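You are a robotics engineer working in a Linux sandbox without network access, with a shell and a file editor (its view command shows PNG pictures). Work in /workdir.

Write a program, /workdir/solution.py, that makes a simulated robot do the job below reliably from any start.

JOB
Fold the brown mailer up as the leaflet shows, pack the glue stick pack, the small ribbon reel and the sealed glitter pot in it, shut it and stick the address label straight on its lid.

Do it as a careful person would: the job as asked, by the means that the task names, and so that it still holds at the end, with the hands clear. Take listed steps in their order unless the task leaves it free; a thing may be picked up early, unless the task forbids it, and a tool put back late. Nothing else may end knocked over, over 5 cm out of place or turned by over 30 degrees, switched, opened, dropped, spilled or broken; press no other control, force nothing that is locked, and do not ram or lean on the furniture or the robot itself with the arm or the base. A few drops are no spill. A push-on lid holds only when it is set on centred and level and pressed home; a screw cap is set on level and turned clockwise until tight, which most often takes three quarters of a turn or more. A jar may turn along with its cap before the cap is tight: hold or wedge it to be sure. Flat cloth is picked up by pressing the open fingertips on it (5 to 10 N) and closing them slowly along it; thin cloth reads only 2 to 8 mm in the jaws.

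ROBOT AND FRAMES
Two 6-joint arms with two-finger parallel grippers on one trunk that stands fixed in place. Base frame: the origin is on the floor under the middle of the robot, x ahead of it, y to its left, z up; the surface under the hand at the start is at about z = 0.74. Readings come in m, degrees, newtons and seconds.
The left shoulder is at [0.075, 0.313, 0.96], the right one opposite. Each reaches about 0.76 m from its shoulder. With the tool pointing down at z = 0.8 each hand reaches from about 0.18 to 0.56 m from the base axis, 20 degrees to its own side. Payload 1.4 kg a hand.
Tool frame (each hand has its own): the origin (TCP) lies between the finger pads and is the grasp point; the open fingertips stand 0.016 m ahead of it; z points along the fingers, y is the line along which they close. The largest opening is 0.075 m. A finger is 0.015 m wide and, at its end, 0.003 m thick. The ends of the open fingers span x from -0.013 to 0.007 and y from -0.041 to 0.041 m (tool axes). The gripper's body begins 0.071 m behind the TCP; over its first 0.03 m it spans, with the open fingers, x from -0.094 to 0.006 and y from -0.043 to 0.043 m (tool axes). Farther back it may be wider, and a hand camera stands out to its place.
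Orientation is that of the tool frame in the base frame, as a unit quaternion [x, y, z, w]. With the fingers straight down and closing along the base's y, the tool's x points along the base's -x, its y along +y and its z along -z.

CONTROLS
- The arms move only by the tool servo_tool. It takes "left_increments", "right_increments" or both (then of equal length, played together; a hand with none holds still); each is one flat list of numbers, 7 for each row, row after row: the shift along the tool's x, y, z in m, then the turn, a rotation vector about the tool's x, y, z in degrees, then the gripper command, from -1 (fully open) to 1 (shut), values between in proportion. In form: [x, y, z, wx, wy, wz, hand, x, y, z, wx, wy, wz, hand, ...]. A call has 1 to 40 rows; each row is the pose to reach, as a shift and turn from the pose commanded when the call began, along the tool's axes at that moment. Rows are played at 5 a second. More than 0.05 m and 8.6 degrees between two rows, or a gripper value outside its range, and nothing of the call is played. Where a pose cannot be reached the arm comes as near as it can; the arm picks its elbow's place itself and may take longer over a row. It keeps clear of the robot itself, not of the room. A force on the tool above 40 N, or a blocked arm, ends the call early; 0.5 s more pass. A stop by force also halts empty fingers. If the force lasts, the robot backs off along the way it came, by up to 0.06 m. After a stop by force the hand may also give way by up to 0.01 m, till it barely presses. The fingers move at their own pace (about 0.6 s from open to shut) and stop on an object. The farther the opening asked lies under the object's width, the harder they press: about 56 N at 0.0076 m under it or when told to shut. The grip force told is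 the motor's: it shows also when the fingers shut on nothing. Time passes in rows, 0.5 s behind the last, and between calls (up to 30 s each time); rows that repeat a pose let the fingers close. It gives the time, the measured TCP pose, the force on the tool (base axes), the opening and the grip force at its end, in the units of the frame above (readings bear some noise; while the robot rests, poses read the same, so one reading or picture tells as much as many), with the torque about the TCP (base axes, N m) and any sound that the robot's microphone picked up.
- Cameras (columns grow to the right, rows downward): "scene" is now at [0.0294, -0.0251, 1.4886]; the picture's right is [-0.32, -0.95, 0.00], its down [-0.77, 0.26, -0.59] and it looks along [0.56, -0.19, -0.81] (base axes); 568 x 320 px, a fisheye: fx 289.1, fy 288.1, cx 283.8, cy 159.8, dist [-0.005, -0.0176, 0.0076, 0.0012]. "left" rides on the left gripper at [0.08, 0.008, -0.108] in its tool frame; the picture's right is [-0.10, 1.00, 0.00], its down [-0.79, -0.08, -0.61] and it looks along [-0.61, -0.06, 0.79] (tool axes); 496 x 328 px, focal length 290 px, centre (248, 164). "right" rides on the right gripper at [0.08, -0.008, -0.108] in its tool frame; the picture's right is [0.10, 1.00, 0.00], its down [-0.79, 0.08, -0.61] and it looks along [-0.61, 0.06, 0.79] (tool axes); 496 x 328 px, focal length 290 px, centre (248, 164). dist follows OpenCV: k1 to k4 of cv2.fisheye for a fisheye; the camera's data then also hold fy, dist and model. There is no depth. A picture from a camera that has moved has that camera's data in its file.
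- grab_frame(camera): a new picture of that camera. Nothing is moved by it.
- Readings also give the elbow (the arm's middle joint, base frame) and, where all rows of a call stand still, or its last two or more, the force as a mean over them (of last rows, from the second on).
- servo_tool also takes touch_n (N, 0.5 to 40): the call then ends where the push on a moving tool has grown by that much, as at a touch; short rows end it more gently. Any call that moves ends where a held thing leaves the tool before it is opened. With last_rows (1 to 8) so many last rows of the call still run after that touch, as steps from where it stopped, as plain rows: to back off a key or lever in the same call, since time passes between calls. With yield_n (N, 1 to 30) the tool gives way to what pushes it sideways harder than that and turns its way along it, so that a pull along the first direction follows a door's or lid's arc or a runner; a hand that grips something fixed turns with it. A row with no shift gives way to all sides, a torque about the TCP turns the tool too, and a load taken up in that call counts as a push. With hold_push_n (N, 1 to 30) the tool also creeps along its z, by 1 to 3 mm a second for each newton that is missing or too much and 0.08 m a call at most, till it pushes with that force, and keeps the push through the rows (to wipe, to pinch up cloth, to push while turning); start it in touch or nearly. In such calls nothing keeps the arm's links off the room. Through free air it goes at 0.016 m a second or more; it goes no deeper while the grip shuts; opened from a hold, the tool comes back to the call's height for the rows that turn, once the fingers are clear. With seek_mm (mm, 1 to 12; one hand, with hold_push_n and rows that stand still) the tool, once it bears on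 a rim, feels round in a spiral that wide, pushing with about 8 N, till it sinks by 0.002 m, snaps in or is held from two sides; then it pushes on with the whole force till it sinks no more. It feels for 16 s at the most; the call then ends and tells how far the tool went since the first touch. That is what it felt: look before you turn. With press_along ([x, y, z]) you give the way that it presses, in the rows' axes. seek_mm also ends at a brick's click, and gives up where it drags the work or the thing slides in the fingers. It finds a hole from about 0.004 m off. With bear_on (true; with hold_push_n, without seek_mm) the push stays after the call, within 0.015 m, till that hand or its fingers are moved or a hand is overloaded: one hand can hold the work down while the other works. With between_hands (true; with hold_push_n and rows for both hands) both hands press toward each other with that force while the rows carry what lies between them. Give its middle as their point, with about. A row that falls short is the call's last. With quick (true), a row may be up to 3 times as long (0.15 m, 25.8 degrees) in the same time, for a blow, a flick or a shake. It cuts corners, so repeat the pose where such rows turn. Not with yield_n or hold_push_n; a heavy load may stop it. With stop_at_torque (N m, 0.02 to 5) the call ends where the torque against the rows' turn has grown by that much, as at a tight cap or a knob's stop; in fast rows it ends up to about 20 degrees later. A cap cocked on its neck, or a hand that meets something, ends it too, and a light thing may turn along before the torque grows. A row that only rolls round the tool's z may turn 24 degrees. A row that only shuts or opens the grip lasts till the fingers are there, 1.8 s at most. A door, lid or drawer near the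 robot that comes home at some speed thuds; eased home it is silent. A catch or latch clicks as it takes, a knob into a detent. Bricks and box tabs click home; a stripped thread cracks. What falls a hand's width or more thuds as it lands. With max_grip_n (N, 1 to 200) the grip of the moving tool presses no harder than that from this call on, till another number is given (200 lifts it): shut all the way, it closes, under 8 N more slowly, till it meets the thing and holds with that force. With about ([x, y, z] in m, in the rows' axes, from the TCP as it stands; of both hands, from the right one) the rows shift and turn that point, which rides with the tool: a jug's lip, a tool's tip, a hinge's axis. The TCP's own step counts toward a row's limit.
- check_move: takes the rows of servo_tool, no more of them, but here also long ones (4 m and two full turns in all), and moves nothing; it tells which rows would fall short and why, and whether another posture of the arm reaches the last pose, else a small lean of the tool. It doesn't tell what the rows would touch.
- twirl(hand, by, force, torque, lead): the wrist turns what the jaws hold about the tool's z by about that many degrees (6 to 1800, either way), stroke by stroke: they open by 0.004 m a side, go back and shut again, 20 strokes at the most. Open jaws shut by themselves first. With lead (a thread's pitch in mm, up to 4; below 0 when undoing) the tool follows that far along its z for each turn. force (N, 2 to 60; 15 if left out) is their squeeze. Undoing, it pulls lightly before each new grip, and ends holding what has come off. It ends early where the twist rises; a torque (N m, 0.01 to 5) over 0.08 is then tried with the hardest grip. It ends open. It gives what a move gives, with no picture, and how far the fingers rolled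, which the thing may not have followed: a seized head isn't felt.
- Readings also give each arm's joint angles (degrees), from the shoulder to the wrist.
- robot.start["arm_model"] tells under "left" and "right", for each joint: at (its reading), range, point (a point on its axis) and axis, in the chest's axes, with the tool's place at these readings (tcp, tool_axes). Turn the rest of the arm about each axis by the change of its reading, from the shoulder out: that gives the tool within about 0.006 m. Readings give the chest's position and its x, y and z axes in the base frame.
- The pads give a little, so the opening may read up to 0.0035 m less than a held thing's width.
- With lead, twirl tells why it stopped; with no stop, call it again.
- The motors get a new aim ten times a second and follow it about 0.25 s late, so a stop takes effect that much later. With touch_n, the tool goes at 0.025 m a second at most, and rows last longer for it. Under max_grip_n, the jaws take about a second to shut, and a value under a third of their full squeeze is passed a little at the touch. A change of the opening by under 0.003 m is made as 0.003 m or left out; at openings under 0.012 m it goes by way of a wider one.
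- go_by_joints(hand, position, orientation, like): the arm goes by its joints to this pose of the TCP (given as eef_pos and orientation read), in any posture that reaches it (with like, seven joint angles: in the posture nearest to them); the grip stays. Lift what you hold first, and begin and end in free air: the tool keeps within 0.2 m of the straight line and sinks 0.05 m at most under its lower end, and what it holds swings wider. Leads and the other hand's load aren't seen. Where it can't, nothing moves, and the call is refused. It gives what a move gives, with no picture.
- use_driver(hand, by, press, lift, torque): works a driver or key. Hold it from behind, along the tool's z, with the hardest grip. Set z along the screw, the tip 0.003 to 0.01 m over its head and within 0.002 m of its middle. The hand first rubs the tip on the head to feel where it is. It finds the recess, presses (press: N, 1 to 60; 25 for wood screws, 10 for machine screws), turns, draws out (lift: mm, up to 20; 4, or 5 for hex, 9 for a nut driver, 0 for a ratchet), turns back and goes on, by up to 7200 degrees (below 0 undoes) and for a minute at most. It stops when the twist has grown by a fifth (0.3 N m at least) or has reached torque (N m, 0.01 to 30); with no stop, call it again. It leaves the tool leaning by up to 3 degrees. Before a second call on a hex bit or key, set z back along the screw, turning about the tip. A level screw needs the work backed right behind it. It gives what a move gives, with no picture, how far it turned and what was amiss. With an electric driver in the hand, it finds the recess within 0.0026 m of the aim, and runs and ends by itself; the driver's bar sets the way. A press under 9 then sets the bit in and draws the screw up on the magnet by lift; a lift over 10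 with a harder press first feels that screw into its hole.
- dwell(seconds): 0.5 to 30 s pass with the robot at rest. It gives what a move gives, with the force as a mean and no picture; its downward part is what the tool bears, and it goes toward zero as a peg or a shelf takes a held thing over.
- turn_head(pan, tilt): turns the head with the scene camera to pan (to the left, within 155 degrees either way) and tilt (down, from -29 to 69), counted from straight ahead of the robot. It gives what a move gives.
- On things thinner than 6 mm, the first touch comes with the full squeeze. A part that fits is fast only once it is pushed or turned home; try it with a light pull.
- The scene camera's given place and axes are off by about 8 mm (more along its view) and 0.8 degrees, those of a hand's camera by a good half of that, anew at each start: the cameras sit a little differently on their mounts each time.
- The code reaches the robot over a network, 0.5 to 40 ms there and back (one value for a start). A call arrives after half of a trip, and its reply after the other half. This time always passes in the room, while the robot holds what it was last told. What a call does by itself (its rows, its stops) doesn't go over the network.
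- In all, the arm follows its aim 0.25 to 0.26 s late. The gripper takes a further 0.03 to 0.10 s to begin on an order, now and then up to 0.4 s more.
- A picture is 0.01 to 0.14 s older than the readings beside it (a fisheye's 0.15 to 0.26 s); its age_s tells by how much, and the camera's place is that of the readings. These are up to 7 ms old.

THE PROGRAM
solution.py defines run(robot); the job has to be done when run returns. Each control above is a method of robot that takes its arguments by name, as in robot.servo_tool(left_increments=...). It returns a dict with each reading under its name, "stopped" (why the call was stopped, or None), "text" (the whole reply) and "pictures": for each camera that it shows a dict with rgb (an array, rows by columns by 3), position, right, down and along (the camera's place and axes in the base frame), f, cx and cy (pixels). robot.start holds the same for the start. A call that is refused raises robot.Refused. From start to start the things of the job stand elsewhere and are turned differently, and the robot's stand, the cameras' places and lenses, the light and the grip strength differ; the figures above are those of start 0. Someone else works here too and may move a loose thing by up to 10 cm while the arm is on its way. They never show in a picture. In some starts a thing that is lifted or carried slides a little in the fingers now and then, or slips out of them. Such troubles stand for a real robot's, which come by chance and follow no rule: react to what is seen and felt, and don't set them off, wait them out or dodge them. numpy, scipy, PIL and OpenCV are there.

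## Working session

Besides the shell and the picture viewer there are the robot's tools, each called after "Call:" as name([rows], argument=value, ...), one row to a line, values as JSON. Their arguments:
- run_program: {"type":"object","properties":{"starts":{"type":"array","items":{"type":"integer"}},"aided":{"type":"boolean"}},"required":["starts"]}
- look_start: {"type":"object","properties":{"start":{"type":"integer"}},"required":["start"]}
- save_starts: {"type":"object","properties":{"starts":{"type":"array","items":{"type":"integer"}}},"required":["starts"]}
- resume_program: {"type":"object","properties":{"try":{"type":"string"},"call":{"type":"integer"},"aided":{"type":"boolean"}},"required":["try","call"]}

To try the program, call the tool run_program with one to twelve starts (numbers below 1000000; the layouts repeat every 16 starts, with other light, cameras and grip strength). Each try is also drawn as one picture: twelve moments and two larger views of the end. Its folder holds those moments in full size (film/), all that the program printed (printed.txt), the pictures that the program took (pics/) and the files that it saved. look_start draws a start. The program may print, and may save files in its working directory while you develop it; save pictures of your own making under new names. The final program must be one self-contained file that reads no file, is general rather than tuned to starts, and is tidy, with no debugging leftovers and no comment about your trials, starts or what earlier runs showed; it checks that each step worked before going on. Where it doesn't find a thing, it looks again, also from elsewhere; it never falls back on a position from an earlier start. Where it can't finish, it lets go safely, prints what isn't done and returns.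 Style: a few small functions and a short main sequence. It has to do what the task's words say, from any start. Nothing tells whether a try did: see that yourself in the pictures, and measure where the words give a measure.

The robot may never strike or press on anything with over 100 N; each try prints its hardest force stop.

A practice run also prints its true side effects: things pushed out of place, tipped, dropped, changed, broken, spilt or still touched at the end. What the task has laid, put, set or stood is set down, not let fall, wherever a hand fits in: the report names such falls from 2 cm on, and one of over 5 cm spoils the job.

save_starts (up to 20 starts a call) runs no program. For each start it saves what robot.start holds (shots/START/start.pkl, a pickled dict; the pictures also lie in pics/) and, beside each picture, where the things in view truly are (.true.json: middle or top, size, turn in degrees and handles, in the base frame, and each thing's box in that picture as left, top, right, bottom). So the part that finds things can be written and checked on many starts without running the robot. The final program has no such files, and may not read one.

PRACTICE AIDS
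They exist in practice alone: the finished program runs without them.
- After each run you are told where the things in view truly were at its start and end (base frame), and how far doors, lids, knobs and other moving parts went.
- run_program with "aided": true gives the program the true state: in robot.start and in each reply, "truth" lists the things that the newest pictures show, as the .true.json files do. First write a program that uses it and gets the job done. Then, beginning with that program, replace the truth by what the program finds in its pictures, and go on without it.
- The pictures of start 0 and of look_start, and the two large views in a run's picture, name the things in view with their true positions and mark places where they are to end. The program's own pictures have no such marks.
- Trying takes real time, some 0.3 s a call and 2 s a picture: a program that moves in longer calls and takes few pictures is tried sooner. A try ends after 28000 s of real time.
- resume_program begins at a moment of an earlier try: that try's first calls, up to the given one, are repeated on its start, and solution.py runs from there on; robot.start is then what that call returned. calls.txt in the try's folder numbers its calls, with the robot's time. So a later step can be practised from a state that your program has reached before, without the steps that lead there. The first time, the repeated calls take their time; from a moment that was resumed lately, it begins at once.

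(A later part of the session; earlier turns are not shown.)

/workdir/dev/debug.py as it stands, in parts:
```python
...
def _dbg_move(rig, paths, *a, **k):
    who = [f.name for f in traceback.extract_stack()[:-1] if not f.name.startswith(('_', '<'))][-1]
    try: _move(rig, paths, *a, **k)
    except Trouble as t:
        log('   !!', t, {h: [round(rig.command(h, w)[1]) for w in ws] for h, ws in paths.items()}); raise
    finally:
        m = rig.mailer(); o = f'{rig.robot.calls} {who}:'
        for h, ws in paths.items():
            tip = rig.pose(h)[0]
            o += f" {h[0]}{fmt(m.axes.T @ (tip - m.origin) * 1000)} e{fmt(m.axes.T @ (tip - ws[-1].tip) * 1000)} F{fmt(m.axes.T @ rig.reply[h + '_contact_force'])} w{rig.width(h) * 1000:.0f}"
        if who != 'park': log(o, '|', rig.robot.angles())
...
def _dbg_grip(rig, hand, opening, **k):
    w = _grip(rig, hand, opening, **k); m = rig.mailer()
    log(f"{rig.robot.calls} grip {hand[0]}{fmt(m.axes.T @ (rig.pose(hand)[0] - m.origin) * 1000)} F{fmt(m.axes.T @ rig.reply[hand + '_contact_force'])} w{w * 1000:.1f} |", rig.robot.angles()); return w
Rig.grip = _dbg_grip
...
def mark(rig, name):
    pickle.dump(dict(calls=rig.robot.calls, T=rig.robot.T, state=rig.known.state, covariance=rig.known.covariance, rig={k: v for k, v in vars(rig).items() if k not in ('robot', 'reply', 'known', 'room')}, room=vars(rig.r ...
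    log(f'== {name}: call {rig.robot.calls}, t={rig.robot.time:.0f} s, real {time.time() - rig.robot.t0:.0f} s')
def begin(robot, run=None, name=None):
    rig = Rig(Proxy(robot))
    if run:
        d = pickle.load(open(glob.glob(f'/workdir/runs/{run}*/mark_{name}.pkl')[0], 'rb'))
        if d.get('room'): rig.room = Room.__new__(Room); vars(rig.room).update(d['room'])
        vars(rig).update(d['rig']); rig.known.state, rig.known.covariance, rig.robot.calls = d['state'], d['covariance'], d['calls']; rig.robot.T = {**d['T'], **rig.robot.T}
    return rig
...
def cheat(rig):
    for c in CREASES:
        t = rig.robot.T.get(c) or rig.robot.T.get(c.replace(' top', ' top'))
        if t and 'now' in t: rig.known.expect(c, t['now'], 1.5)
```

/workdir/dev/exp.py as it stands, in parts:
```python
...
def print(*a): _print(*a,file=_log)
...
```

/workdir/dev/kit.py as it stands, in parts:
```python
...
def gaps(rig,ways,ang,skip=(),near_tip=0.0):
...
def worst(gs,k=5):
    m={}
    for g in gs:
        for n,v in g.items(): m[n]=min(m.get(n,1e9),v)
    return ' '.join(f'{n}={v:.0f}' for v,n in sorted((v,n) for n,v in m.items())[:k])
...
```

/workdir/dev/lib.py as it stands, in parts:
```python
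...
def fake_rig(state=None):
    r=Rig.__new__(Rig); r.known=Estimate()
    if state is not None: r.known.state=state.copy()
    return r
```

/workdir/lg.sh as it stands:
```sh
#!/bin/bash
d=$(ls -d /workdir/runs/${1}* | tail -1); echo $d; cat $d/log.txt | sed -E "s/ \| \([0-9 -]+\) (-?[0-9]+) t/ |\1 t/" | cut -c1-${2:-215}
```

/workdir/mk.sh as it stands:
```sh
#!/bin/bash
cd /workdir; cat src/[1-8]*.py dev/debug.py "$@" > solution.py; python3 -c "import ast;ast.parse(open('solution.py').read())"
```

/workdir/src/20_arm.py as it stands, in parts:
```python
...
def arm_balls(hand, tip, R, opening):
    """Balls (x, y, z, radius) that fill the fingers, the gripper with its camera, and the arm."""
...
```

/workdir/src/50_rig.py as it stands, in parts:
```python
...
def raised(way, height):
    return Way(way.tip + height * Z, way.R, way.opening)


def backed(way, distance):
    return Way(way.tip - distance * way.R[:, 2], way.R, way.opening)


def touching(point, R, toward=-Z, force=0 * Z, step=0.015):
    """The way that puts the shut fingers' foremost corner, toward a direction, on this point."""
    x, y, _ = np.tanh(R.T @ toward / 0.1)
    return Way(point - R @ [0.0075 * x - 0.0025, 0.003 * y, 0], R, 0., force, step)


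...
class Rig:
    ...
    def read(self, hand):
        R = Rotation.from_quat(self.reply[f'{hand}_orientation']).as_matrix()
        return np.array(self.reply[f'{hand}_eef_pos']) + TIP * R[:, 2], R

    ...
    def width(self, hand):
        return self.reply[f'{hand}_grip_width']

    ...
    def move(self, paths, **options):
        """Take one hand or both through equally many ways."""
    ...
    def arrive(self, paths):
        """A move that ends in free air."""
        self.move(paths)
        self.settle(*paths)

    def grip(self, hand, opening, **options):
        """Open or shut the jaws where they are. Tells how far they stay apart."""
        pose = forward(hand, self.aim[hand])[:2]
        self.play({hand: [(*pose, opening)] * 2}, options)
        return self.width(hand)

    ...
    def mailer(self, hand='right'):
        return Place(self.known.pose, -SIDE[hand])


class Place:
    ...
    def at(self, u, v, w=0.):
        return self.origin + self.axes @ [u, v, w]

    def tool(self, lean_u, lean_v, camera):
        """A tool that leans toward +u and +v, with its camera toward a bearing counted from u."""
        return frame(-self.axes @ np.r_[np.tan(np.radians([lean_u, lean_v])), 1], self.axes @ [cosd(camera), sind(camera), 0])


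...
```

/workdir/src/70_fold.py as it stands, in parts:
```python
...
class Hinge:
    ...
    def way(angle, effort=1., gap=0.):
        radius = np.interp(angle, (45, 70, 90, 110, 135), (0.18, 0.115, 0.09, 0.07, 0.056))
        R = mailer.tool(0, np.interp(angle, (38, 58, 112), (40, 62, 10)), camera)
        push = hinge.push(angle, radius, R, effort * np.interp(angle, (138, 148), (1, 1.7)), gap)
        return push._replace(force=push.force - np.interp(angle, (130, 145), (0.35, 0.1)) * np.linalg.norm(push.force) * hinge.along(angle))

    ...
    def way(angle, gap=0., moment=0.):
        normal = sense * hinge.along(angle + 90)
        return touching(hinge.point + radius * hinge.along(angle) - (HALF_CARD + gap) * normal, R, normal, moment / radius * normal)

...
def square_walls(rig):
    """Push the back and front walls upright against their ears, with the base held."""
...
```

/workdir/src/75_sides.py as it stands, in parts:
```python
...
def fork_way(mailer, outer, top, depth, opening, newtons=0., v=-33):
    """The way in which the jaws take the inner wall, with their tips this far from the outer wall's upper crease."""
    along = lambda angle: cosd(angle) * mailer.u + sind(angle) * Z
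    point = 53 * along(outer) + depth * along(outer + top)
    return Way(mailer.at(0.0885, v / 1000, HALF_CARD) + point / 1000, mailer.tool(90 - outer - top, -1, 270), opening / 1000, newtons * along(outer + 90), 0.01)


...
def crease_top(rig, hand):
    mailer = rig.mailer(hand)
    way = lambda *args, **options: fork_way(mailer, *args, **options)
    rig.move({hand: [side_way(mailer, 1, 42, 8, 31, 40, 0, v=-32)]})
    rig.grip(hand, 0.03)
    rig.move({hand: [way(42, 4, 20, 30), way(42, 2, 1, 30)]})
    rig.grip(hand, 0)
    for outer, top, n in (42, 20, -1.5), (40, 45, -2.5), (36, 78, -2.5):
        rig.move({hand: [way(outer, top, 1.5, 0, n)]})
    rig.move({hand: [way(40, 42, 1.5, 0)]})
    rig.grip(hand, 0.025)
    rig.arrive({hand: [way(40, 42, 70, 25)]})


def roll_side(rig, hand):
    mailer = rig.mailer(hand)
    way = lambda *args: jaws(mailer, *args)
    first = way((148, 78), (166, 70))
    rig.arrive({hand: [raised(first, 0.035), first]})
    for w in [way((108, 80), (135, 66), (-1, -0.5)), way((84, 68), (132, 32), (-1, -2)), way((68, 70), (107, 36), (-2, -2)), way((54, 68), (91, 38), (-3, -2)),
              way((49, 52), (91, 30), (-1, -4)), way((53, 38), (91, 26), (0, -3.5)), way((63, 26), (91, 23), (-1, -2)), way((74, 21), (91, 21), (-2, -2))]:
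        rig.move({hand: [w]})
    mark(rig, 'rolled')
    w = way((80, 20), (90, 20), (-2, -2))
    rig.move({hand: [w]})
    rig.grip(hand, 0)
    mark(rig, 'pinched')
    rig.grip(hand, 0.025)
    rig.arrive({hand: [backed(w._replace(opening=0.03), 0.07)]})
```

```bash
cd /workdir; sed -i 's/cat $d\/log.txt | /cat $d\/log.txt | sed -E "s\/ \\| \\([0-9 -]+\\) (-?[0-9]+) t\/ |\\1 t\/" | /' lg.sh; cat lg.sh; ./lg.sh
```

```text
#!/bin/bash
d=$(ls -d /workdir/runs/${1}* | tail -1); echo $d; cat $d/log.txt | sed -E "s/ \| \([0-9 -]+\) (-?[0-9]+) t/ |\1 t/" | cut -c1-${2:-215}
/workdir/runs/060_start9
93 arrive: r(16 6 20) e(-1 -1 1) F(1 -1 0) w0 |-91 t0 back=76 front=88 LbackE=-25 RbackE=-25 RfrontE=-17
94 press: r(23 1 -2) e(7 -6 -9) F(4 -5 26) w0 |-91 t0 back=76 front=88 LbackE=-25 RbackE=-25 RfrontE=-17
95 arrive: l(-104 87 4) e(5 -3 -0) F(-1 -0 -0) w0 |-91 t0 back=76 front=88 LbackE=-25 RbackE=-25 RfrontE=-17
96 bend: l(-53 33 12) e(-1 3 -2) F(-1 -3 2) w0 |-91 t0 back=81 front=88 LbackE=153 LfrontE=-17 RbackE=-25 RfrontE=-17
97 bear: l(-54 31 13) e(-1 4 -2) F(1 2 -3) w0 |-91 t0 back=81 front=88 LbackE=151 LfrontE=-17 RbackE=-25 RfrontE=-17
98 wait 10 |-91 t0 back=81 front=88 LbackE=150 LfrontE=-17 RbackE=-25 RfrontE=-17
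99 arrive: l(-144 -2 72) e(-2 1 -1) F(1 3 -2) w0 |-91 t0 back=81 front=88 LbackE=88 LfrontE=-17 RbackE=-25
100 arrive: l(-107 -88 9) e(2 -0 1) F(-0 -1 0) w0 |-91 t0 back=81 front=88 LfrontE=-17 RbackE=-25 RfrontE=-17
101 bend: l(-58 -36 8) e(-1 -10 -3) F(-2 -2 2) w0 |-91 t0 back=81 front=83 LbackE=88 LfrontE=158 RbackE=-25 RfrontE=-17
102 bear: l(-62 -30 8) e(-0 -11 -3) F(-0 -1 -0) w0 |-91 t0 back=81 front=83 LbackE=88 LfrontE=148 RbackE=-25 RfrontE=-17
103 wait 10 |-91 t0 back=81 front=83 LbackE=88 LfrontE=147 RbackE=-25 RfrontE=-17
104 arrive: l(-140 -21 71) e(-2 -1 -3) F(1 1 -2) w0 |-91 t0 back=81 front=83 LbackE=88 LfrontE=84 RbackE=-25 RfrontE=-17
105 arrive: r(18 7 95) e(2 -1 -1) F(-1 2 -2) w0 |-91 t0 back=81 front=83 LbackE=88 LfrontE=84
106 arrive: l(-314 -148 192) e(2 2 2) F(1 -0 -1) w0 r(283 -141 188) e(-2 -2 -2) F(-1 1 1) w0 |-91 t0 LfrontE=84 RfrontE=-17
107   look scene ok n338 0.69  (394 -17 -91) front=86~1 back=76~1 LfrontE=89~6 LbackE=88~5 RfrontE=-17~1 RbackE=-25~1 |-91 t0 LfrontE=84 RfrontE=-17
108 arrive: l(-13 6 17) e(3 -2 -2) F(-0 0 1) w0 |-91 t0 back=81 front=83 LbackE=88 LfrontE=84 RbackE=-25
109 press: l(-28 1 -2) e(-11 -7 -8) F(-3 -3 24) w0 |-91 t0 back=81 front=83 LbackE=88 LfrontE=84
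110 arrive: r(102 90 13) e(-6 1 5) F(0 -1 0) w0 |-91 t0 back=81 front=83 LbackE=88 LfrontE=84 RbackE=-25
111 bend: r(57 32 10) e(5 3 -3) F(1 -2 1) w0 |-91 t0 back=85 front=83 LbackE=88 LfrontE=84 RbackE=150 RfrontE=-17
112 wait 10 |-91 t0 back=85 front=83 LbackE=88 LfrontE=84 RbackE=150 RfrontE=-17
113 arrive: r(144 -1 72) e(3 3 1) F(0 1 -1) w0 |-91 t0 back=84 front=83 LbackE=88 LfrontE=84 RfrontE=-17
114 arrive: r(110 -90 5) e(2 -2 -2) F(1 -1 2) w0 |-91 t0 back=84 front=83 LbackE=88 LfrontE=84 RfrontE=-17
115 bend: r(57 -38 8) e(-0 -11 -4) F(1 2 -1) w0 |-91 t0 back=84 front=83 LbackE=88 LfrontE=84 RbackE=89 RfrontE=163
116 bear: r(63 -28 10) e(-1 -10 -3) F(0 -1 0) w0 |-91 t0 back=84 front=83 LbackE=88 LfrontE=84 RbackE=89 RfrontE=146
117 bear: r(62 -32 8) e(-0 -12 -5) F(-0 2 -2) w0 |-91 t0 back=84 front=83 LbackE=88 LfrontE=84 RbackE=89 RfrontE=149
118 wait 10 |-91 t0 back=84 front=83 LbackE=88 LfrontE=84 RbackE=89 RfrontE=150
119 arrive: r(140 -20 75) e(1 1 -1) F(-0 1 -2) w0 |-91 t0 back=84 front=83 LbackE=88 LfrontE=84 RfrontE=85
== ears: call 119, t=326 s, real 205 s
120 arrive: r(178 -31 20) e(-2 -5 4) F(0 2 1) w60 |-91 t0 back=84 front=83 LbackE=88 LfrontE=84 RfrontE=85
121 lift_edge: r(180 -27 3) e(1 -1 4) F(-1 -2 6) w60 |-91 t0 back=84 front=83 LbackE=88 LfrontE=84 RfrontE=85
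122 lift_edge: r(163 -24 24) e(16 2 -21) F(12 2 -3) w59 |-91 t0 back=82 front=83 LbackE=88 LfrontE=84 RbackE=89 RfrontE=85 Rinner=7 Router=5 Rtop=8
123 lift_edge: r(162 -24 25) e(15 2 -20) F(12 2 -4) w59 |-91 t0 back=81 front=83 LbackE=88 LfrontE=84 RbackE=89 RfrontE=85 Rinner=7 Router=5 Rtop=8
124 lift_edge: r(162 -24 25) e(15 2 -20) F(12 4 -4) w60 |-91 t0 back=80 front=83 LbackE=88 LfrontE=84 RbackE=89 RfrontE=85 Rinner=8 Router=4 Rtop=9
125 lift_edge: r(155 -26 34) e(8 0 -11) F(8 2 2) w60 |-91 t0 back=80 front=83 LbackE=88 LfrontE=84 RbackE=89 RfrontE=85 Rinner=23 Rtop=14
126 lift_edge: r(147 -26 44) e(-1 0 -2) F(10 1 8) w60 |-91 t0 back=80 front=83 LbackE=88 LfrontE=84 RbackE=89 RfrontE=85 Rinner=43 Rtop=9
127 raise_side: r(182 -22 3) e(3 4 -1) F(-1 1 4) w60 |-91 t0 back=80 front=83 LbackE=88 LfrontE=84 RfrontE=85 Rinner=17
128 raise_side: r(155 -19 49) e(2 5 -1) F(1 0 0) w22 |-91 t0 back=80 front=83 LbackE=88 LfrontE=84 RbackE=89 RfrontE=85 Rinner=35 Router=13 Rtop=10
129 raise_side: r(163 -20 43) e(-0 4 -0) F(1 -1 0) w2 |-91 t0 back=80 front=83 LbackE=88 LfrontE=84 RbackE=89 RfrontE=85 Rinner=34 Router=14 Rtop=10
130 raise_side: r(103 -18 91) e(2 12 -0) F(3 1 -1) w2 |-91 t0 back=80 front=83 LbackE=88 LfrontE=84 RfrontE=86 Rinner=14 Router=75
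== gripped: call 130, t=347 s, real 256 s
131 crease_top: r(157 -24 64) e(3 8 -0) F(-2 -1 -1) w2 |-93 t0 back=80 front=83 LbackE=88 LfrontE=84 RbackE=89 RfrontE=85 Rinner=12 Router=40
132 grip r(156 -25 64) F(-0 0 -1) w30.3 |-93 t0 back=80 front=83 LbackE=88 LfrontE=84 RbackE=89 RfrontE=85 Rinner=14 Router=34
133 crease_top: r(130 -30 36) e(1 3 -1) F(1 1 0) w30 |-93 t0 back=80 front=83 LbackE=88 LfrontE=84 RbackE=89 RfrontE=85 Rinner=14 Router=34
134 grip r(130 -31 36) F(-1 1 0) w2.4 |-93 t0 back=80 front=83 LbackE=88 LfrontE=84 RbackE=89 RfrontE=85 Rinner=4 Router=42
135 crease_top: r(130 -30 36) e(1 3 -2) F(0 4 0) w2 |-92 t0 back=80 front=83 LbackE=88 LfrontE=84 RbackE=89 RfrontE=85 Rinner=5 Router=43 Rtop=14
136 crease_top: r(132 -30 35) e(3 3 -2) F(-0 4 1) w2 |-92 t0 back=80 front=83 LbackE=88 LfrontE=84 RbackE=89 RfrontE=85 Rinner=6 Router=39 Rtop=41
   >> the right forearm leant on something, up to 24 N
137 crease_top: r(128 -2 59) e(-3 31 25) F(2 1 2) w4 |-84 t7 back=80 front=83 LbackE=88 LfrontE=84 Louter=8 RbackE=89 RfrontE=85 Rinner=7 Router=37 Rtop=50
   >> the right forearm leant on something, up to 23 N
138 crease_top: r(130 -18 36) e(1 15 -1) F(-1 5 -0) w2 |-90 t0 back=80 front=83 LbackE=88 LfrontE=84 RbackE=89 RfrontE=85 Rinner=5 Router=40 Rtop=36
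139 grip r(131 -25 35) F(0 2 -1) w25.5 |-90 t0 back=80 front=83 LbackE=88 LfrontE=84 RbackE=89 RfrontE=85 Rinner=14 Router=34 Rtop=24
140 arrive: r(139 -29 102) e(1 4 -3) F(-1 1 -1) w26 |-90 t0 back=80 front=83 LbackE=88 LfrontE=84 RfrontE=85 Rinner=16 Router=34 Rtop=24
== creased: call 140, t=360 s, real 293 s
141 arrive: r(171 23 162) e(1 3 2) F(1 2 0) w0 |-90 t0 back=80 front=83 LbackE=88 LfrontE=84 RbackE=89 RfrontE=85 Rinner=16
142 arrive: r(113 96 98) e(-2 -3 -4) F(1 -0 0) w0 |-90 t0 back=80 front=83 LbackE=88 LfrontE=84 RbackE=89 Rinner=16
143 nudge: r(111 44 112) e(4 2 -2) F(-0 2 0) w0 |-90 t0 back=93 front=83 LbackE=88 LfrontE=84 lid=6 RbackE=89 Rinner=16 Rtop=24 Rwing=8
144 arrive: r(153 99 147) e(0 1 -1) F(-1 -4 -2) w0 |-90 t0 back=91 front=83 LbackE=88 LfrontE=84 RbackE=89
145 arrive: r(172 20 161) e(2 0 1) F(-1 4 1) w0 |-90 t0 back=91 front=83 LbackE=88 LfrontE=84 RbackE=89
146 arrive: r(65 -88 43) e(-2 -3 1) F(1 -1 -0) w0 |-90 t0 back=91 front=83 LbackE=88 LfrontE=84 RfrontE=85 Router=34 Rtop=24
147 nudge: r(66 -46 47) e(2 6 0) F(1 -5 -1) w0 |-90 t0 back=91 front=93 LbackE=88 LfrontE=84 RbackE=89 RfrontE=88 Rinner=16 Router=34 Rtop=24
148 arrive: r(98 -96 93) e(2 2 0) F(-1 1 -1) w0 |-90 t0 back=91 front=88 LbackE=88 LfrontE=84 RbackE=89 RfrontE=85
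== square: call 148, t=375 s, real 327 s
149 arrive: r(154 -11 73) e(-3 -0 -1) F(0 0 2) w20 |-90 t0 back=91 front=88 LbackE=88 LfrontE=84 RfrontE=85 Rinner=16 Router=34 Rtop=24
150 roll_side: r(119 -12 73) e(-2 -1 0) F(0 0 1) w30 |-90 t0 back=91 front=88 LbackE=88 LfrontE=84 RfrontE=85 Rinner=20 Router=42 Rtop=28
151 roll_side: r(119 -14 41) e(11 -3 -9) F(3 -2 3) w60 |-90 t0 back=91 front=88 LbackE=88 LfrontE=84 RbackE=89 RfrontE=85 Rinner=18 Router=21 Rtop=25
152 roll_side: r(90 -19 44) e(2 -8 -9) F(3 0 -1) w51 |-90 t0 back=91 front=88 LbackE=88 LfrontE=84 RbackE=89 RfrontE=85 Rinner=18 Router=55 Rtop=24
153 roll_side: r(80 -18 42) e(8 -7 -11) F(5 0 1) w48 |-90 t0 back=91 front=88 LbackE=88 LfrontE=84 RbackE=89 RfrontE=87 Rinner=11 Router=70 Rtop=14
154 roll_side: r(81 -20 29) e(11 -9 -12) F(1 2 -1) w48 |-90 t0 back=91 front=87 LbackE=88 LfrontE=84 RbackE=89 RfrontE=86 Rinner=17 Router=60 Rtop=22
155 roll_side: r(86 -21 22) e(14 -10 -10) F(1 0 1) w39 |-90 t0 back=91 front=87 LbackE=88 LfrontE=84 RbackE=89 RfrontE=86 Rinner=21 Router=62 Rtop=28
   >> stopped in row 2 (right hand): the held thing left the tool; the commanded pose is now the measured one
   !! a move ended early: stopped in row 2 (right hand): the held thing left the tool; the commanded pose is now the measured one {'right': [50]}
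156 roll_side: r(93 -20 24) e(16 -9 -0) F(0 1 1) w29 |-91 t0 back=90 front=87 LbackE=88 LfrontE=84 RbackE=89 RfrontE=86 Rinner=19 Router=64 Rtop=22
Traceback (most recent call last):
  File "solution.py", line 1172, in run
    try: test(robot)
         ~~~~^^^^^^^
  File "solution.py", line 1193, in test
    roll_side(rig, hand)
    ~~~~~~~~~^^^^^^^^^^^
  File "solution.py", line 1093, in roll_side
    rig.move({hand: [w]})
    ~~~~~~~~^^^^^^^^^^^^^
  File "solution.py", line 1132, in _dbg_move
    try: _move(rig, paths, *a, **k)
         ~~~~~^^^^^^^^^^^^^^^^^^^^^
  File "solution.py", line 555, in move
    self.play({hand: rows[hand][first:first + 41] for hand in paths}, options)
    ~~~~~~~~~^^^^^^^^^^^^^^^^^^^^^^^^^^^^^^^^^^^^^^^^^^^^^^^^^^^^^^^^^^^^^^^^^
  File "solution.py", line 571, in play
    raise Trouble(f"a move ended early: {self.reply['stopped'] or 'out of reach'}")
<run_path>.Trouble: a move ended early: stopped in row 2 (right hand): the held thing left the tool; the commanded pose is now the measured one
```

```bash
cd /workdir; cat > dev/k16.py <<'E'
exec(open('/workdir/dev/kit.py').read())
d=pickle.load(open(glob.glob('/workdir/runs/060*/mark_gripped.pkl')[0],'rb')); rig=fake_rig(d['state']); m=rig.mailer(); o=rig.mailer('left')
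hold=touching(o.at(0.028,0.001,0.0),o.tool(35,-20,-10),force=-20*Z)
A={'back':80,'front':83,'back ear':89,'front ear':85}
for outer,top in (40,45),(36,60),(36,70),(36,78):
    w=fork_way(m,outer,top,1.5,0,-2.5); print(outer,top,worst([gaps(rig,{'left':hold,'right':w},A)],7))
B=arm_balls('right',w.tip,w.R,0); Bl=arm_balls('left',hold.tip,hold.R,0)
D=np.linalg.norm(B[:,None,:3]-Bl[None,:,:3],axis=2)-B[:,None,3]-Bl[None,:,3]; i,j=np.unravel_index(D.argmin(),D.shape); print(D.min(),i,j,len(B),B[i],Bl[j])
E
python3 dev/k16.py; ls runs/060*/film; grep -n "137\|138" runs/060*/calls.txt | cut -c1-200 | head -3
```

```text
40 45 l:front=9 r:Rwing=11 l:LfrontE=14 l:LbackE=20 l:table=21 r:flap=22 r:lid=27
36 60 r:flap=-10 l:front=9 r:Rwing=10 l:LfrontE=14 r:lid=15 l:LbackE=20 l:table=21
36 70 r:flap=-20 r:Rwing=8 r:lid=8 l:front=9 l:LfrontE=14 l:LbackE=20 l:table=21
36 78 r:flap=-20 r:lid=-2 r:Rwing=9 l:front=9 l:LfrontE=14 r:RfrontE=15 l:LbackE=20
0.02175788818775532 44 28 47 [ 0.41 -0.07  0.97  0.05] [0.39 0.04 0.95 0.04]
00_170s.png
01_182s.png
02_206s.png
03_217s.png
04_227s.png
05_255s.png
06_272s.png
07_304s.png
08_324s.png
09_343s.png
10_383s.png
11_388s.png
59:59 137.2 s servo_tool
60:60 137.9 s servo_tool
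61:61 138.6 s servo_tool
```

View /workdir/runs/060_start9/film.png

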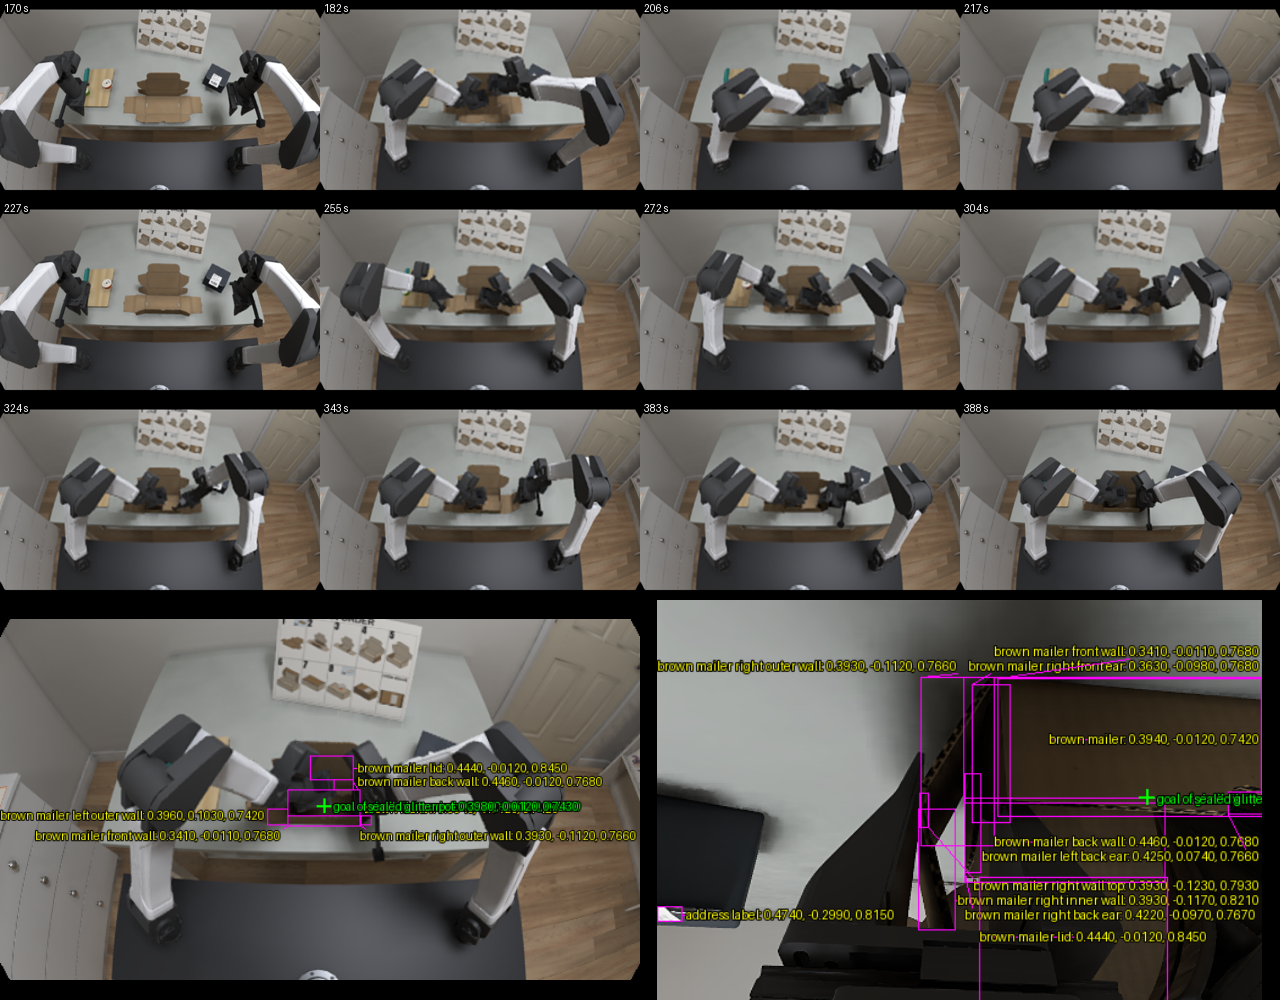

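```bash
cd /workdir; python3 - <<'E'
s=open('src/75_sides.py').read()
s=s.replace("for outer, top, n in (42, 20, -1.5), (40, 45, -2.5), (36, 78, -2.5):","for outer, top, n in (34, 20, -1.5), (24, 45, -2.5), (14, 78, -2.5):")
s=s.replace("mailer.tool(90 - outer - top, -1, 270)","mailer.tool(90 - outer - top, -5, 270)")
s=s.replace("""    first = way((148, 78), (166, 70))
    rig.arrive({hand: [raised(first, 0.035), first]})
    for w in [way((108, 80)""","""    first = way((165, 72), (174, 68))
    rig.arrive({hand: [raised(first, 0.045), first]})
    for w in [way((135, 74), (153, 66)), way((108, 80)""")
open('src/75_sides.py','w').write(s)
E
cat > dev/r20.py <<'E'
def test(robot):
    rig = begin(robot, '060', 'gripped'); hand = 'right'
    crease_top(rig, hand)
    mark(rig, 'creased')
    cheat(rig)
    square_walls(rig)
    mark(rig, 'square')
    roll_side(rig, hand)
    mark(rig, 'side')
E
./mk.sh dev/r20.py
```

```text
(no output)
```

Call:
resume_program(try="060_start9", call=130, aided=true)

```text
start 9: the program ran to its end; ended at 393 s after 32 calls; force stops 0; side effects: order box is still touched; picture: runs/061_start9/film.png
truly, at the start (base frame, m): brown mailer middle [0.428, 0.02, 0.741], turned -122.0 degrees; glue stick pack middle [0.567, 0.437, 0.757], turned -169.0 degrees; brown mailer inside top [0.431, 0.018, 0.743], turned -122.0 degrees; small ribbon reel middle [0.495, 0.286, 0.764], turned 36.0 degrees; sealed glitter pot middle [0.448, 0.405, 0.765], turned 146.0 degrees; address label middle [0.488, -0.289, 0.815], turned -122.0 degrees; label feeder middle [0.527, -0.314, 0.777], turned -122.0 degrees; brown mailer right inner wall middle [0.336, -0.128, 0.741], turned to -0.0 degrees (shut 90.0, open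 0.0); brown mailer right wall top middle [0.351, -0.103, 0.741], turned to -0.0 degrees (shut 90.0, open 0.0); order parts board middle [0.49, 0.346, 0.746], turned -90.0 degrees; brown mailer right back ear middle [0.436, -0.112, 0.741], turned to 0.0 degrees (shut 90.0, open 0.0); brown mailer right outer wall middle [0.367, -0.078, 0.741], turned to -0.0 degrees (shut 90.0, open 0.0); brown mailer right lid wing middle [0.509, -0.144, 0.741], turned to 0.0 degrees (shut 90.0, open 0.0); brown mailer right front ear middle [0.306, -0.031, 0.741], turned to -0.0 degrees (shut 90.0, open 0.0)
truly, at the end (base frame, m): brown mailer middle [0.387, -0.018, 0.741], turned -93.0 degrees; brown mailer inside top [0.391, -0.018, 0.743], turned -93.0 degrees; small ribbon reel middle [0.495, 0.286, 0.764], turned 36.0 degrees; sealed glitter pot middle [0.448, 0.405, 0.765], turned 146.0 degrees; address label middle [0.474, -0.299, 0.815], turned -114.0 degrees; brown mailer back wall middle [0.439, -0.02, 0.768], turned to 90.4 degrees (shut 90.0, open 0.0); brown mailer right inner wall middle [0.382, -0.118, 0.805], turned to 38.1 degrees (shut 90.0, open 0.0); brown mailer left back ear middle [0.42, 0.066, 0.766], turned to 88.4 degrees (shut 90.0, open 0.0); brown mailer front wall middle [0.335, -0.015, 0.768], turned to 87.2 degrees (shut 90.0, open 0.0); brown mailer left front ear middle [0.361, 0.071, 0.768], turned to 83.7 degrees (shut 90.0, open 0.0); brown mailer right front ear middle [0.353, -0.103, 0.768], turned to 84.9 degrees (shut 90.0, open 0.0); brown mailer right wall top middle [0.381, -0.139, 0.786], turned to 52.6 degrees (shut 90.0, open 0.0); brown mailer left outer wall middle [0.393, 0.097, 0.742], turned to 0.3 degrees (shut 90.0, open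 0.0); brown mailer right outer wall middle [0.382, -0.123, 0.762], turned to 50.7 degrees (shut 90.0, open 0.0); brown mailer right lid wing middle [0.432, -0.116, 0.845], turned to 1.3 degrees (shut 90.0, open 0.0); brown mailer lid middle [0.437, -0.02, 0.844], turned to 1.4 degrees (shut 90.0, open 0.0)
truly, parts that move: brown mailer right inner wall turns from 90 (shut) to 0 (open) degrees: -0 at the start, -0 to 76.2 on the way, 38.1 at the end; brown mailer right wall top turns from 90 (shut) to 0 (open) degrees: -0 at the start, -1.5 to 98.2 on the way, 52.6 at the end; brown mailer right back ear turns from 90 (shut) to 0 (open) degrees: 0 at the start, -25 to 150.2 on the way, 89.4 at the end; brown mailer right outer wall turns from 90 (shut) to 0 (open) degrees: -0 at the start, -0.1 to 90.5 on the way, 50.7 at the end; brown mailer right lid wing turns from 90 (shut) to 0 (open) degrees: 0 at the start, 0 to 4.5 on the way, 1.3 at the end; brown mailer right front ear turns from 90 (shut) to 0 (open) degrees: -0 at the start, -16.7 to 162.8 on the way, 84.9 at the end; brown mailer left inner wall turns from 90 (shut) to 0 (open) degrees: -0 at the start, -0 to -0 on the way, -0 at the end; brown mailer left front ear turns from 90 (shut) to 0 (open) degrees: -16.7 at the start, -16.7 to 157.7 on the way, 83.7 at the end
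```

```bash
cd /workdir; ./lg.sh | sed -E 's/L(back|front)E=[0-9]+ //g'
```

```text
/workdir/runs/061_start9
131 crease_top: r(157 -24 64) e(3 8 -0) F(-1 1 -2) w2 |-93 t0 back=80 front=83 RbackE=89 RfrontE=85 Rinner=12 Router=40
132 grip r(156 -26 64) F(1 1 1) w30.3 |-93 t0 back=80 front=83 RbackE=89 RfrontE=85 Rinner=13 Router=34
133 crease_top: r(128 -30 36) e(-0 3 -1) F(-1 -2 1) w30 |-93 t0 back=80 front=83 RbackE=89 RfrontE=85 Rinner=13 Router=34
134 grip r(128 -31 36) F(1 0 0) w2.4 |-93 t0 back=80 front=83 RbackE=89 RfrontE=85 Rinner=3 Router=43
135 crease_top: r(133 -31 32) e(-1 2 -1) F(-1 3 0) w2 |-93 t0 back=80 front=83 RbackE=89 RfrontE=85 Rinner=4 Router=38 Rtop=12
136 crease_top: r(136 -32 26) e(-1 1 1) F(1 -1 4) w2 |-93 t0 back=80 front=83 RbackE=89 RfrontE=85 Rinner=4 Router=30 Rtop=35
137 crease_top: r(140 -32 18) e(0 1 3) F(0 1 3) w2 |-93 t0 back=80 front=83 RbackE=89 RfrontE=85 Rinner=6 Router=20 Rtop=66
138 crease_top: r(131 -32 33) e(2 1 -4) F(-0 1 -1) w2 |-93 t0 back=80 front=83 RbackE=89 RfrontE=85 Rinner=3 Router=37 Rtop=42
139 grip r(131 -30 32) F(-0 1 -0) w25.5 |-93 t0 back=80 front=83 RbackE=89 RfrontE=85 Rinner=12 Router=34 Rtop=31
140 arrive: r(140 -29 102) e(1 4 -3) F(-0 0 -0) w26 |-93 t0 back=80 front=83 RfrontE=85 Rinner=12 Router=34 Rtop=31
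== creased: call 140, t=360 s, real 37 s
141 arrive: r(171 22 162) e(1 2 2) F(1 1 -1) w0 |-93 t0 back=80 front=83 RbackE=89 Rinner=12
142 arrive: r(114 96 99) e(-0 -4 -3) F(0 -1 0) w0 |-93 t0 back=80 front=83 RbackE=89 Rinner=12
143 nudge: r(108 40 110) e(2 -3 -5) F(-0 4 -1) w0 |-93 t0 back=93 front=83 lid=3 RbackE=89 Rinner=12 Rtop=31 Rwing=4
144 arrive: r(153 101 147) e(-1 2 -1) F(0 -1 -1) w0 |-93 t0 back=91 front=83 RbackE=89
145 arrive: r(172 20 161) e(2 0 1) F(-0 3 0) w0 |-93 t0 back=91 front=83 RbackE=89
146 arrive: r(65 -88 42) e(-1 -2 0) F(0 -1 1) w0 |-93 t0 back=91 front=83 RfrontE=85 Rinner=12 Router=34 Rtop=31
147 nudge: r(66 -55 44) e(2 -3 -3) F(1 -4 0) w0 |-93 t0 back=91 front=93 RbackE=89 RfrontE=88 Rinner=12 Router=34 Rtop=31
148 arrive: r(98 -96 93) e(2 2 0) F(-1 -1 -3) w0 |-93 t0 back=91 front=88 RfrontE=85 Rinner=12
== square: call 148, t=375 s, real 73 s
149 arrive: r(168 -12 70) e(-1 -1 -0) F(-0 -0 1) w10 |-93 t0 back=91 front=88 Rinner=12 Router=34 Rtop=31
150 roll_side: r(144 -10 70) e(-0 1 -0) F(2 -1 1) w20 |-93 t0 back=91 front=88 RfrontE=85 Rinner=19 Router=40 Rtop=37
151 roll_side: r(119 -10 74) e(-2 1 1) F(1 -0 1) w30 |-93 t0 back=91 front=88 RbackE=89 RfrontE=86 Rinner=20 Router=58 Rtop=41
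152 roll_side: r(105 -10 51) e(-3 1 1) F(0 0 2) w60 |-93 t0 back=91 front=88 RbackE=89 RfrontE=86 Rinner=32 Router=64 Rtop=61
153 roll_side: r(85 -11 52) e(-3 -0 -1) F(1 -1 1) w52 |-93 t0 back=91 front=87 RbackE=89 RfrontE=88 Rinner=30 Router=76 Rtop=57
154 roll_side: r(72 -11 52) e(-0 0 -1) F(5 0 3) w48 |-93 t0 back=90 front=87 RbackE=91 RfrontE=91 Rinner=26 Router=90 Rtop=52
155 roll_side: r(71 -12 37) e(1 -1 -4) F(0 0 0) w48 |-93 t0 back=90 front=87 RbackE=90 RfrontE=90 Rinner=34 Router=90 Rtop=72
156 roll_side: r(77 -13 29) e(5 -2 -3) F(0 -1 3) w39 |-93 t0 back=90 front=87 RbackE=89 RfrontE=89 Rinner=33 Router=88 Rtop=97
157 roll_side: r(78 -13 24) e(1 -2 -0) F(3 -1 -0) w26 |-93 t0 back=90 front=87 RbackE=89 RfrontE=89 Rinner=53 Router=89 Rtop=98
158 roll_side: r(80 -13 24) e(-2 -2 3) F(5 -2 5) w20 |-93 t0 back=90 front=87 RbackE=90 RfrontE=90 Rinner=69 Router=90 Rtop=91
== rolled: call 158, t=390 s, real 115 s
159 roll_side: r(81 -13 24) e(-4 -2 4) F(5 -3 11) w18 |-93 t0 back=90 front=87 RbackE=90 RfrontE=90 Rinner=75 Router=90 Rtop=87
160 grip r(81 -13 24) F(4 -3 10) w18.4 |-93 t0 back=90 front=87 RbackE=90 RfrontE=90 Rinner=76 Router=90 Rtop=86
== pinched: call 160, t=392 s, real 121 s
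161 grip r(79 -12 20) F(-0 -0 2) w25.2 |-93 t0 back=90 front=87 RbackE=89 RfrontE=89 Rinner=67 Router=89 Rtop=90
162 arrive: r(83 -44 81) e(-2 1 0) F(0 2 -1) w30 |-93 t0 back=90 front=87 RfrontE=85 Rinner=38 Router=51 Rtop=53
== side: call 162, t=393 s, real 127 s
```

```bash
cd /workdir
python3 - <<'E'
s=open('src/75_sides.py').read()
a=s.index("              way((49, 52)"); b=s.index("    rig.grip(hand, 0.025)\n    rig.arrive({hand: [backed(w")
s=s[:a]+'''              way((49, 52), (91, 30), (-1, -4)), way((49, 30), (91, 22), (0, -3.5)), way((49, 9), (91, 9), (0, -2)), way((60, 9), (91, 9)), way((70, 9), (91, 9)), way((78, 9), (91, 9))]:
        rig.move({hand: [w]})
    mark(rig, 'rolled')
    w = way((80, 9), (90, 9))
    rig.move({hand: [w]})
    rig.grip(hand, 0)
    mark(rig, 'pinched')
'''+s[b:]
open('src/75_sides.py','w').write(s)
s=open('dev/debug.py').read()
s=s.replace('''w{rig.width(h) * 1000:.0f}"''','''w{rig.width(h) * 1000:.0f}" + (f"/{rig.reply[h + '_finger_force']:.0f}N" if rig.reply[h + '_finger_force'] > 1 and rig.width(h) > 0.0008 else '')''').replace('''w{w * 1000:.1f} |"''','''w{w * 1000:.1f}/{rig.reply[hand + '_finger_force']:.0f}N |"''')
open('dev/debug.py','w').write(s)
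E
cat > dev/r20.py <<'E'
def test(robot):
    rig = begin(robot, '061', 'square'); hand = 'right'
    roll_side(rig, hand)
    mark(rig, 'side')
E
./mk.sh dev/r20.py
```

```text
(no output)
```

Call:
resume_program(try="061_start9", call=148, aided=true)

```text
start 9: the program ran to its end; ended at 392 s after 12 calls; force stops 0; side effects: order box is still touched; order box right side is still touched; order box right inner is still touched; picture: runs/062_start9/film.png
truly, at the start (base frame, m): brown mailer middle [0.428, 0.02, 0.741], turned -122.0 degrees; glue stick pack middle [0.567, 0.437, 0.757], turned -169.0 degrees; brown mailer inside top [0.431, 0.018, 0.743], turned -122.0 degrees; small ribbon reel middle [0.495, 0.286, 0.764], turned 36.0 degrees; sealed glitter pot middle [0.448, 0.405, 0.765], turned 146.0 degrees; address label middle [0.488, -0.289, 0.815], turned -122.0 degrees; label feeder middle [0.527, -0.314, 0.777], turned -122.0 degrees; brown mailer right inner wall middle [0.336, -0.128, 0.741], turned to -0.0 degrees (shut 90.0, open 0.0); brown mailer right wall top middle [0.351, -0.103, 0.741], turned to -0.0 degrees (shut 90.0, open 0.0); order parts board middle [0.49, 0.346, 0.746], turned -90.0 degrees; brown mailer right back ear middle [0.436, -0.112, 0.741], turned to 0.0 degrees (shut 90.0, open 0.0); brown mailer right outer wall middle [0.367, -0.078, 0.741], turned to -0.0 degrees (shut 90.0, open 0.0); brown mailer right lid wing middle [0.509, -0.144, 0.741], turned to 0.0 degrees (shut 90.0, open 0.0); brown mailer right front ear middle [0.306, -0.031, 0.741], turned to -0.0 degrees (shut 90.0, open 0.0)
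truly, at the end (base frame, m): brown mailer middle [0.388, -0.018, 0.741], turned -93.0 degrees; brown mailer right front ear middle [0.353, -0.101, 0.768], turned to 89.5 degrees (shut 90.0, open 0.0); brown mailer right outer wall middle [0.384, -0.106, 0.768], turned to 89.8 degrees (shut 90.0, open 0.0); brown mailer right inner wall middle [0.384, -0.099, 0.771], turned to 107.6 degrees (shut 90.0, open 0.0); brown mailer right wall top middle [0.384, -0.103, 0.796], turned to 70.4 degrees (shut 90.0, open 0.0); brown mailer right back ear middle [0.413, -0.104, 0.767], turned to 89.5 degrees (shut 90.0, open 0.0); brown mailer back wall middle [0.439, -0.02, 0.768], turned to 90.2 degrees (shut 90.0, open 0.0); brown mailer left back ear middle [0.421, 0.066, 0.767], turned to 88.4 degrees (shut 90.0, open 0.0); brown mailer front wall middle [0.335, -0.015, 0.768], turned to 87.1 degrees (shut 90.0, open 0.0); brown mailer left front ear middle [0.361, 0.071, 0.768], turned to 83.7 degrees (shut 90.0, open 0.0); brown mailer left outer wall middle [0.393, 0.097, 0.742], turned to 0.3 degrees (shut 90.0, open 0.0); brown mailer lid middle [0.438, -0.02, 0.844], turned to 1.4 degrees (shut 90.0, open 0.0); brown mailer right lid wing middle [0.433, -0.116, 0.845], turned to 1.2 degrees (shut 90.0, open 0.0); brown mailer left lid wing middle [0.442, 0.076, 0.845], turned to 0.1 degrees (shut 90.0, open 0.0); brown mailer left inner wall middle [0.396, 0.156, 0.742], turned to -0.0 degrees (shut 90.0, open 0.0); brown mailer tuck flap middle [0.436, -0.02, 0.917], turned to -0.4 degrees (shut 90.0, open 0.0)
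truly, parts that move: brown mailer right inner wall turns from 90 (shut) to 0 (open) degrees: -0 at the start, -0 to 107.6 on the way, 107.6 at the end; brown mailer right wall top turns from 90 (shut) to 0 (open) degrees: -0 at the start, -1.5 to 98.4 on the way, 70.4 at the end; brown mailer right back ear turns from 90 (shut) to 0 (open) degrees: 0 at the start, 0 to 91.1 on the way, 89.5 at the end; brown mailer right outer wall turns from 90 (shut) to 0 (open) degrees: -0 at the start, -0 to 90.5 on the way, 89.8 at the end; brown mailer right lid wing turns from 90 (shut) to 0 (open) degrees: 0 at the start, 0 to 4.5 on the way, 1.2 at the end; brown mailer right front ear turns from 90 (shut) to 0 (open) degrees: -0 at the start, -0 to 91 on the way, 89.5 at the end; brown mailer back wall turns from 90 (shut) to 0 (open) degrees: 79.8 at the start, 79.8 to 92.7 on the way, 90.2 at the end; brown mailer left back ear turns from 90 (shut) to 0 (open) degrees: 88.4 at the start, 88.4 to 88.4 on the way, 88.4 at the end
```

```bash
cd /workdir; ./lg.sh | sed -E 's/L(back|front)E=[0-9]+ //g' | tail -17
```

```text
         ~~~~^^^^^^^
  File "solution.py", line 1180, in test
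    roll_side(rig, hand)
    ~~~~~~~~~^^^^^^^^^^^
  File "solution.py", line 1093, in roll_side
    rig.move({hand: [w]})
    ~~~~~~~~^^^^^^^^^^^^^
  File "solution.py", line 1132, in _dbg_move
    try: _move(rig, paths, *a, **k)
         ~~~~~^^^^^^^^^^^^^^^^^^^^^
  File "solution.py", line 555, in move
    self.play({hand: rows[hand][first:first + 41] for hand in paths}, options)
    ~~~~~~~~~^^^^^^^^^^^^^^^^^^^^^^^^^^^^^^^^^^^^^^^^^^^^^^^^^^^^^^^^^^^^^^^^^
  File "solution.py", line 571, in play
    raise Trouble(f"a move ended early: {self.reply['stopped'] or 'out of reach'}")
<run_path>.Trouble: a move ended early: stopped in row 1 (right hand): the held thing left the tool; the commanded pose is now the measured one
```

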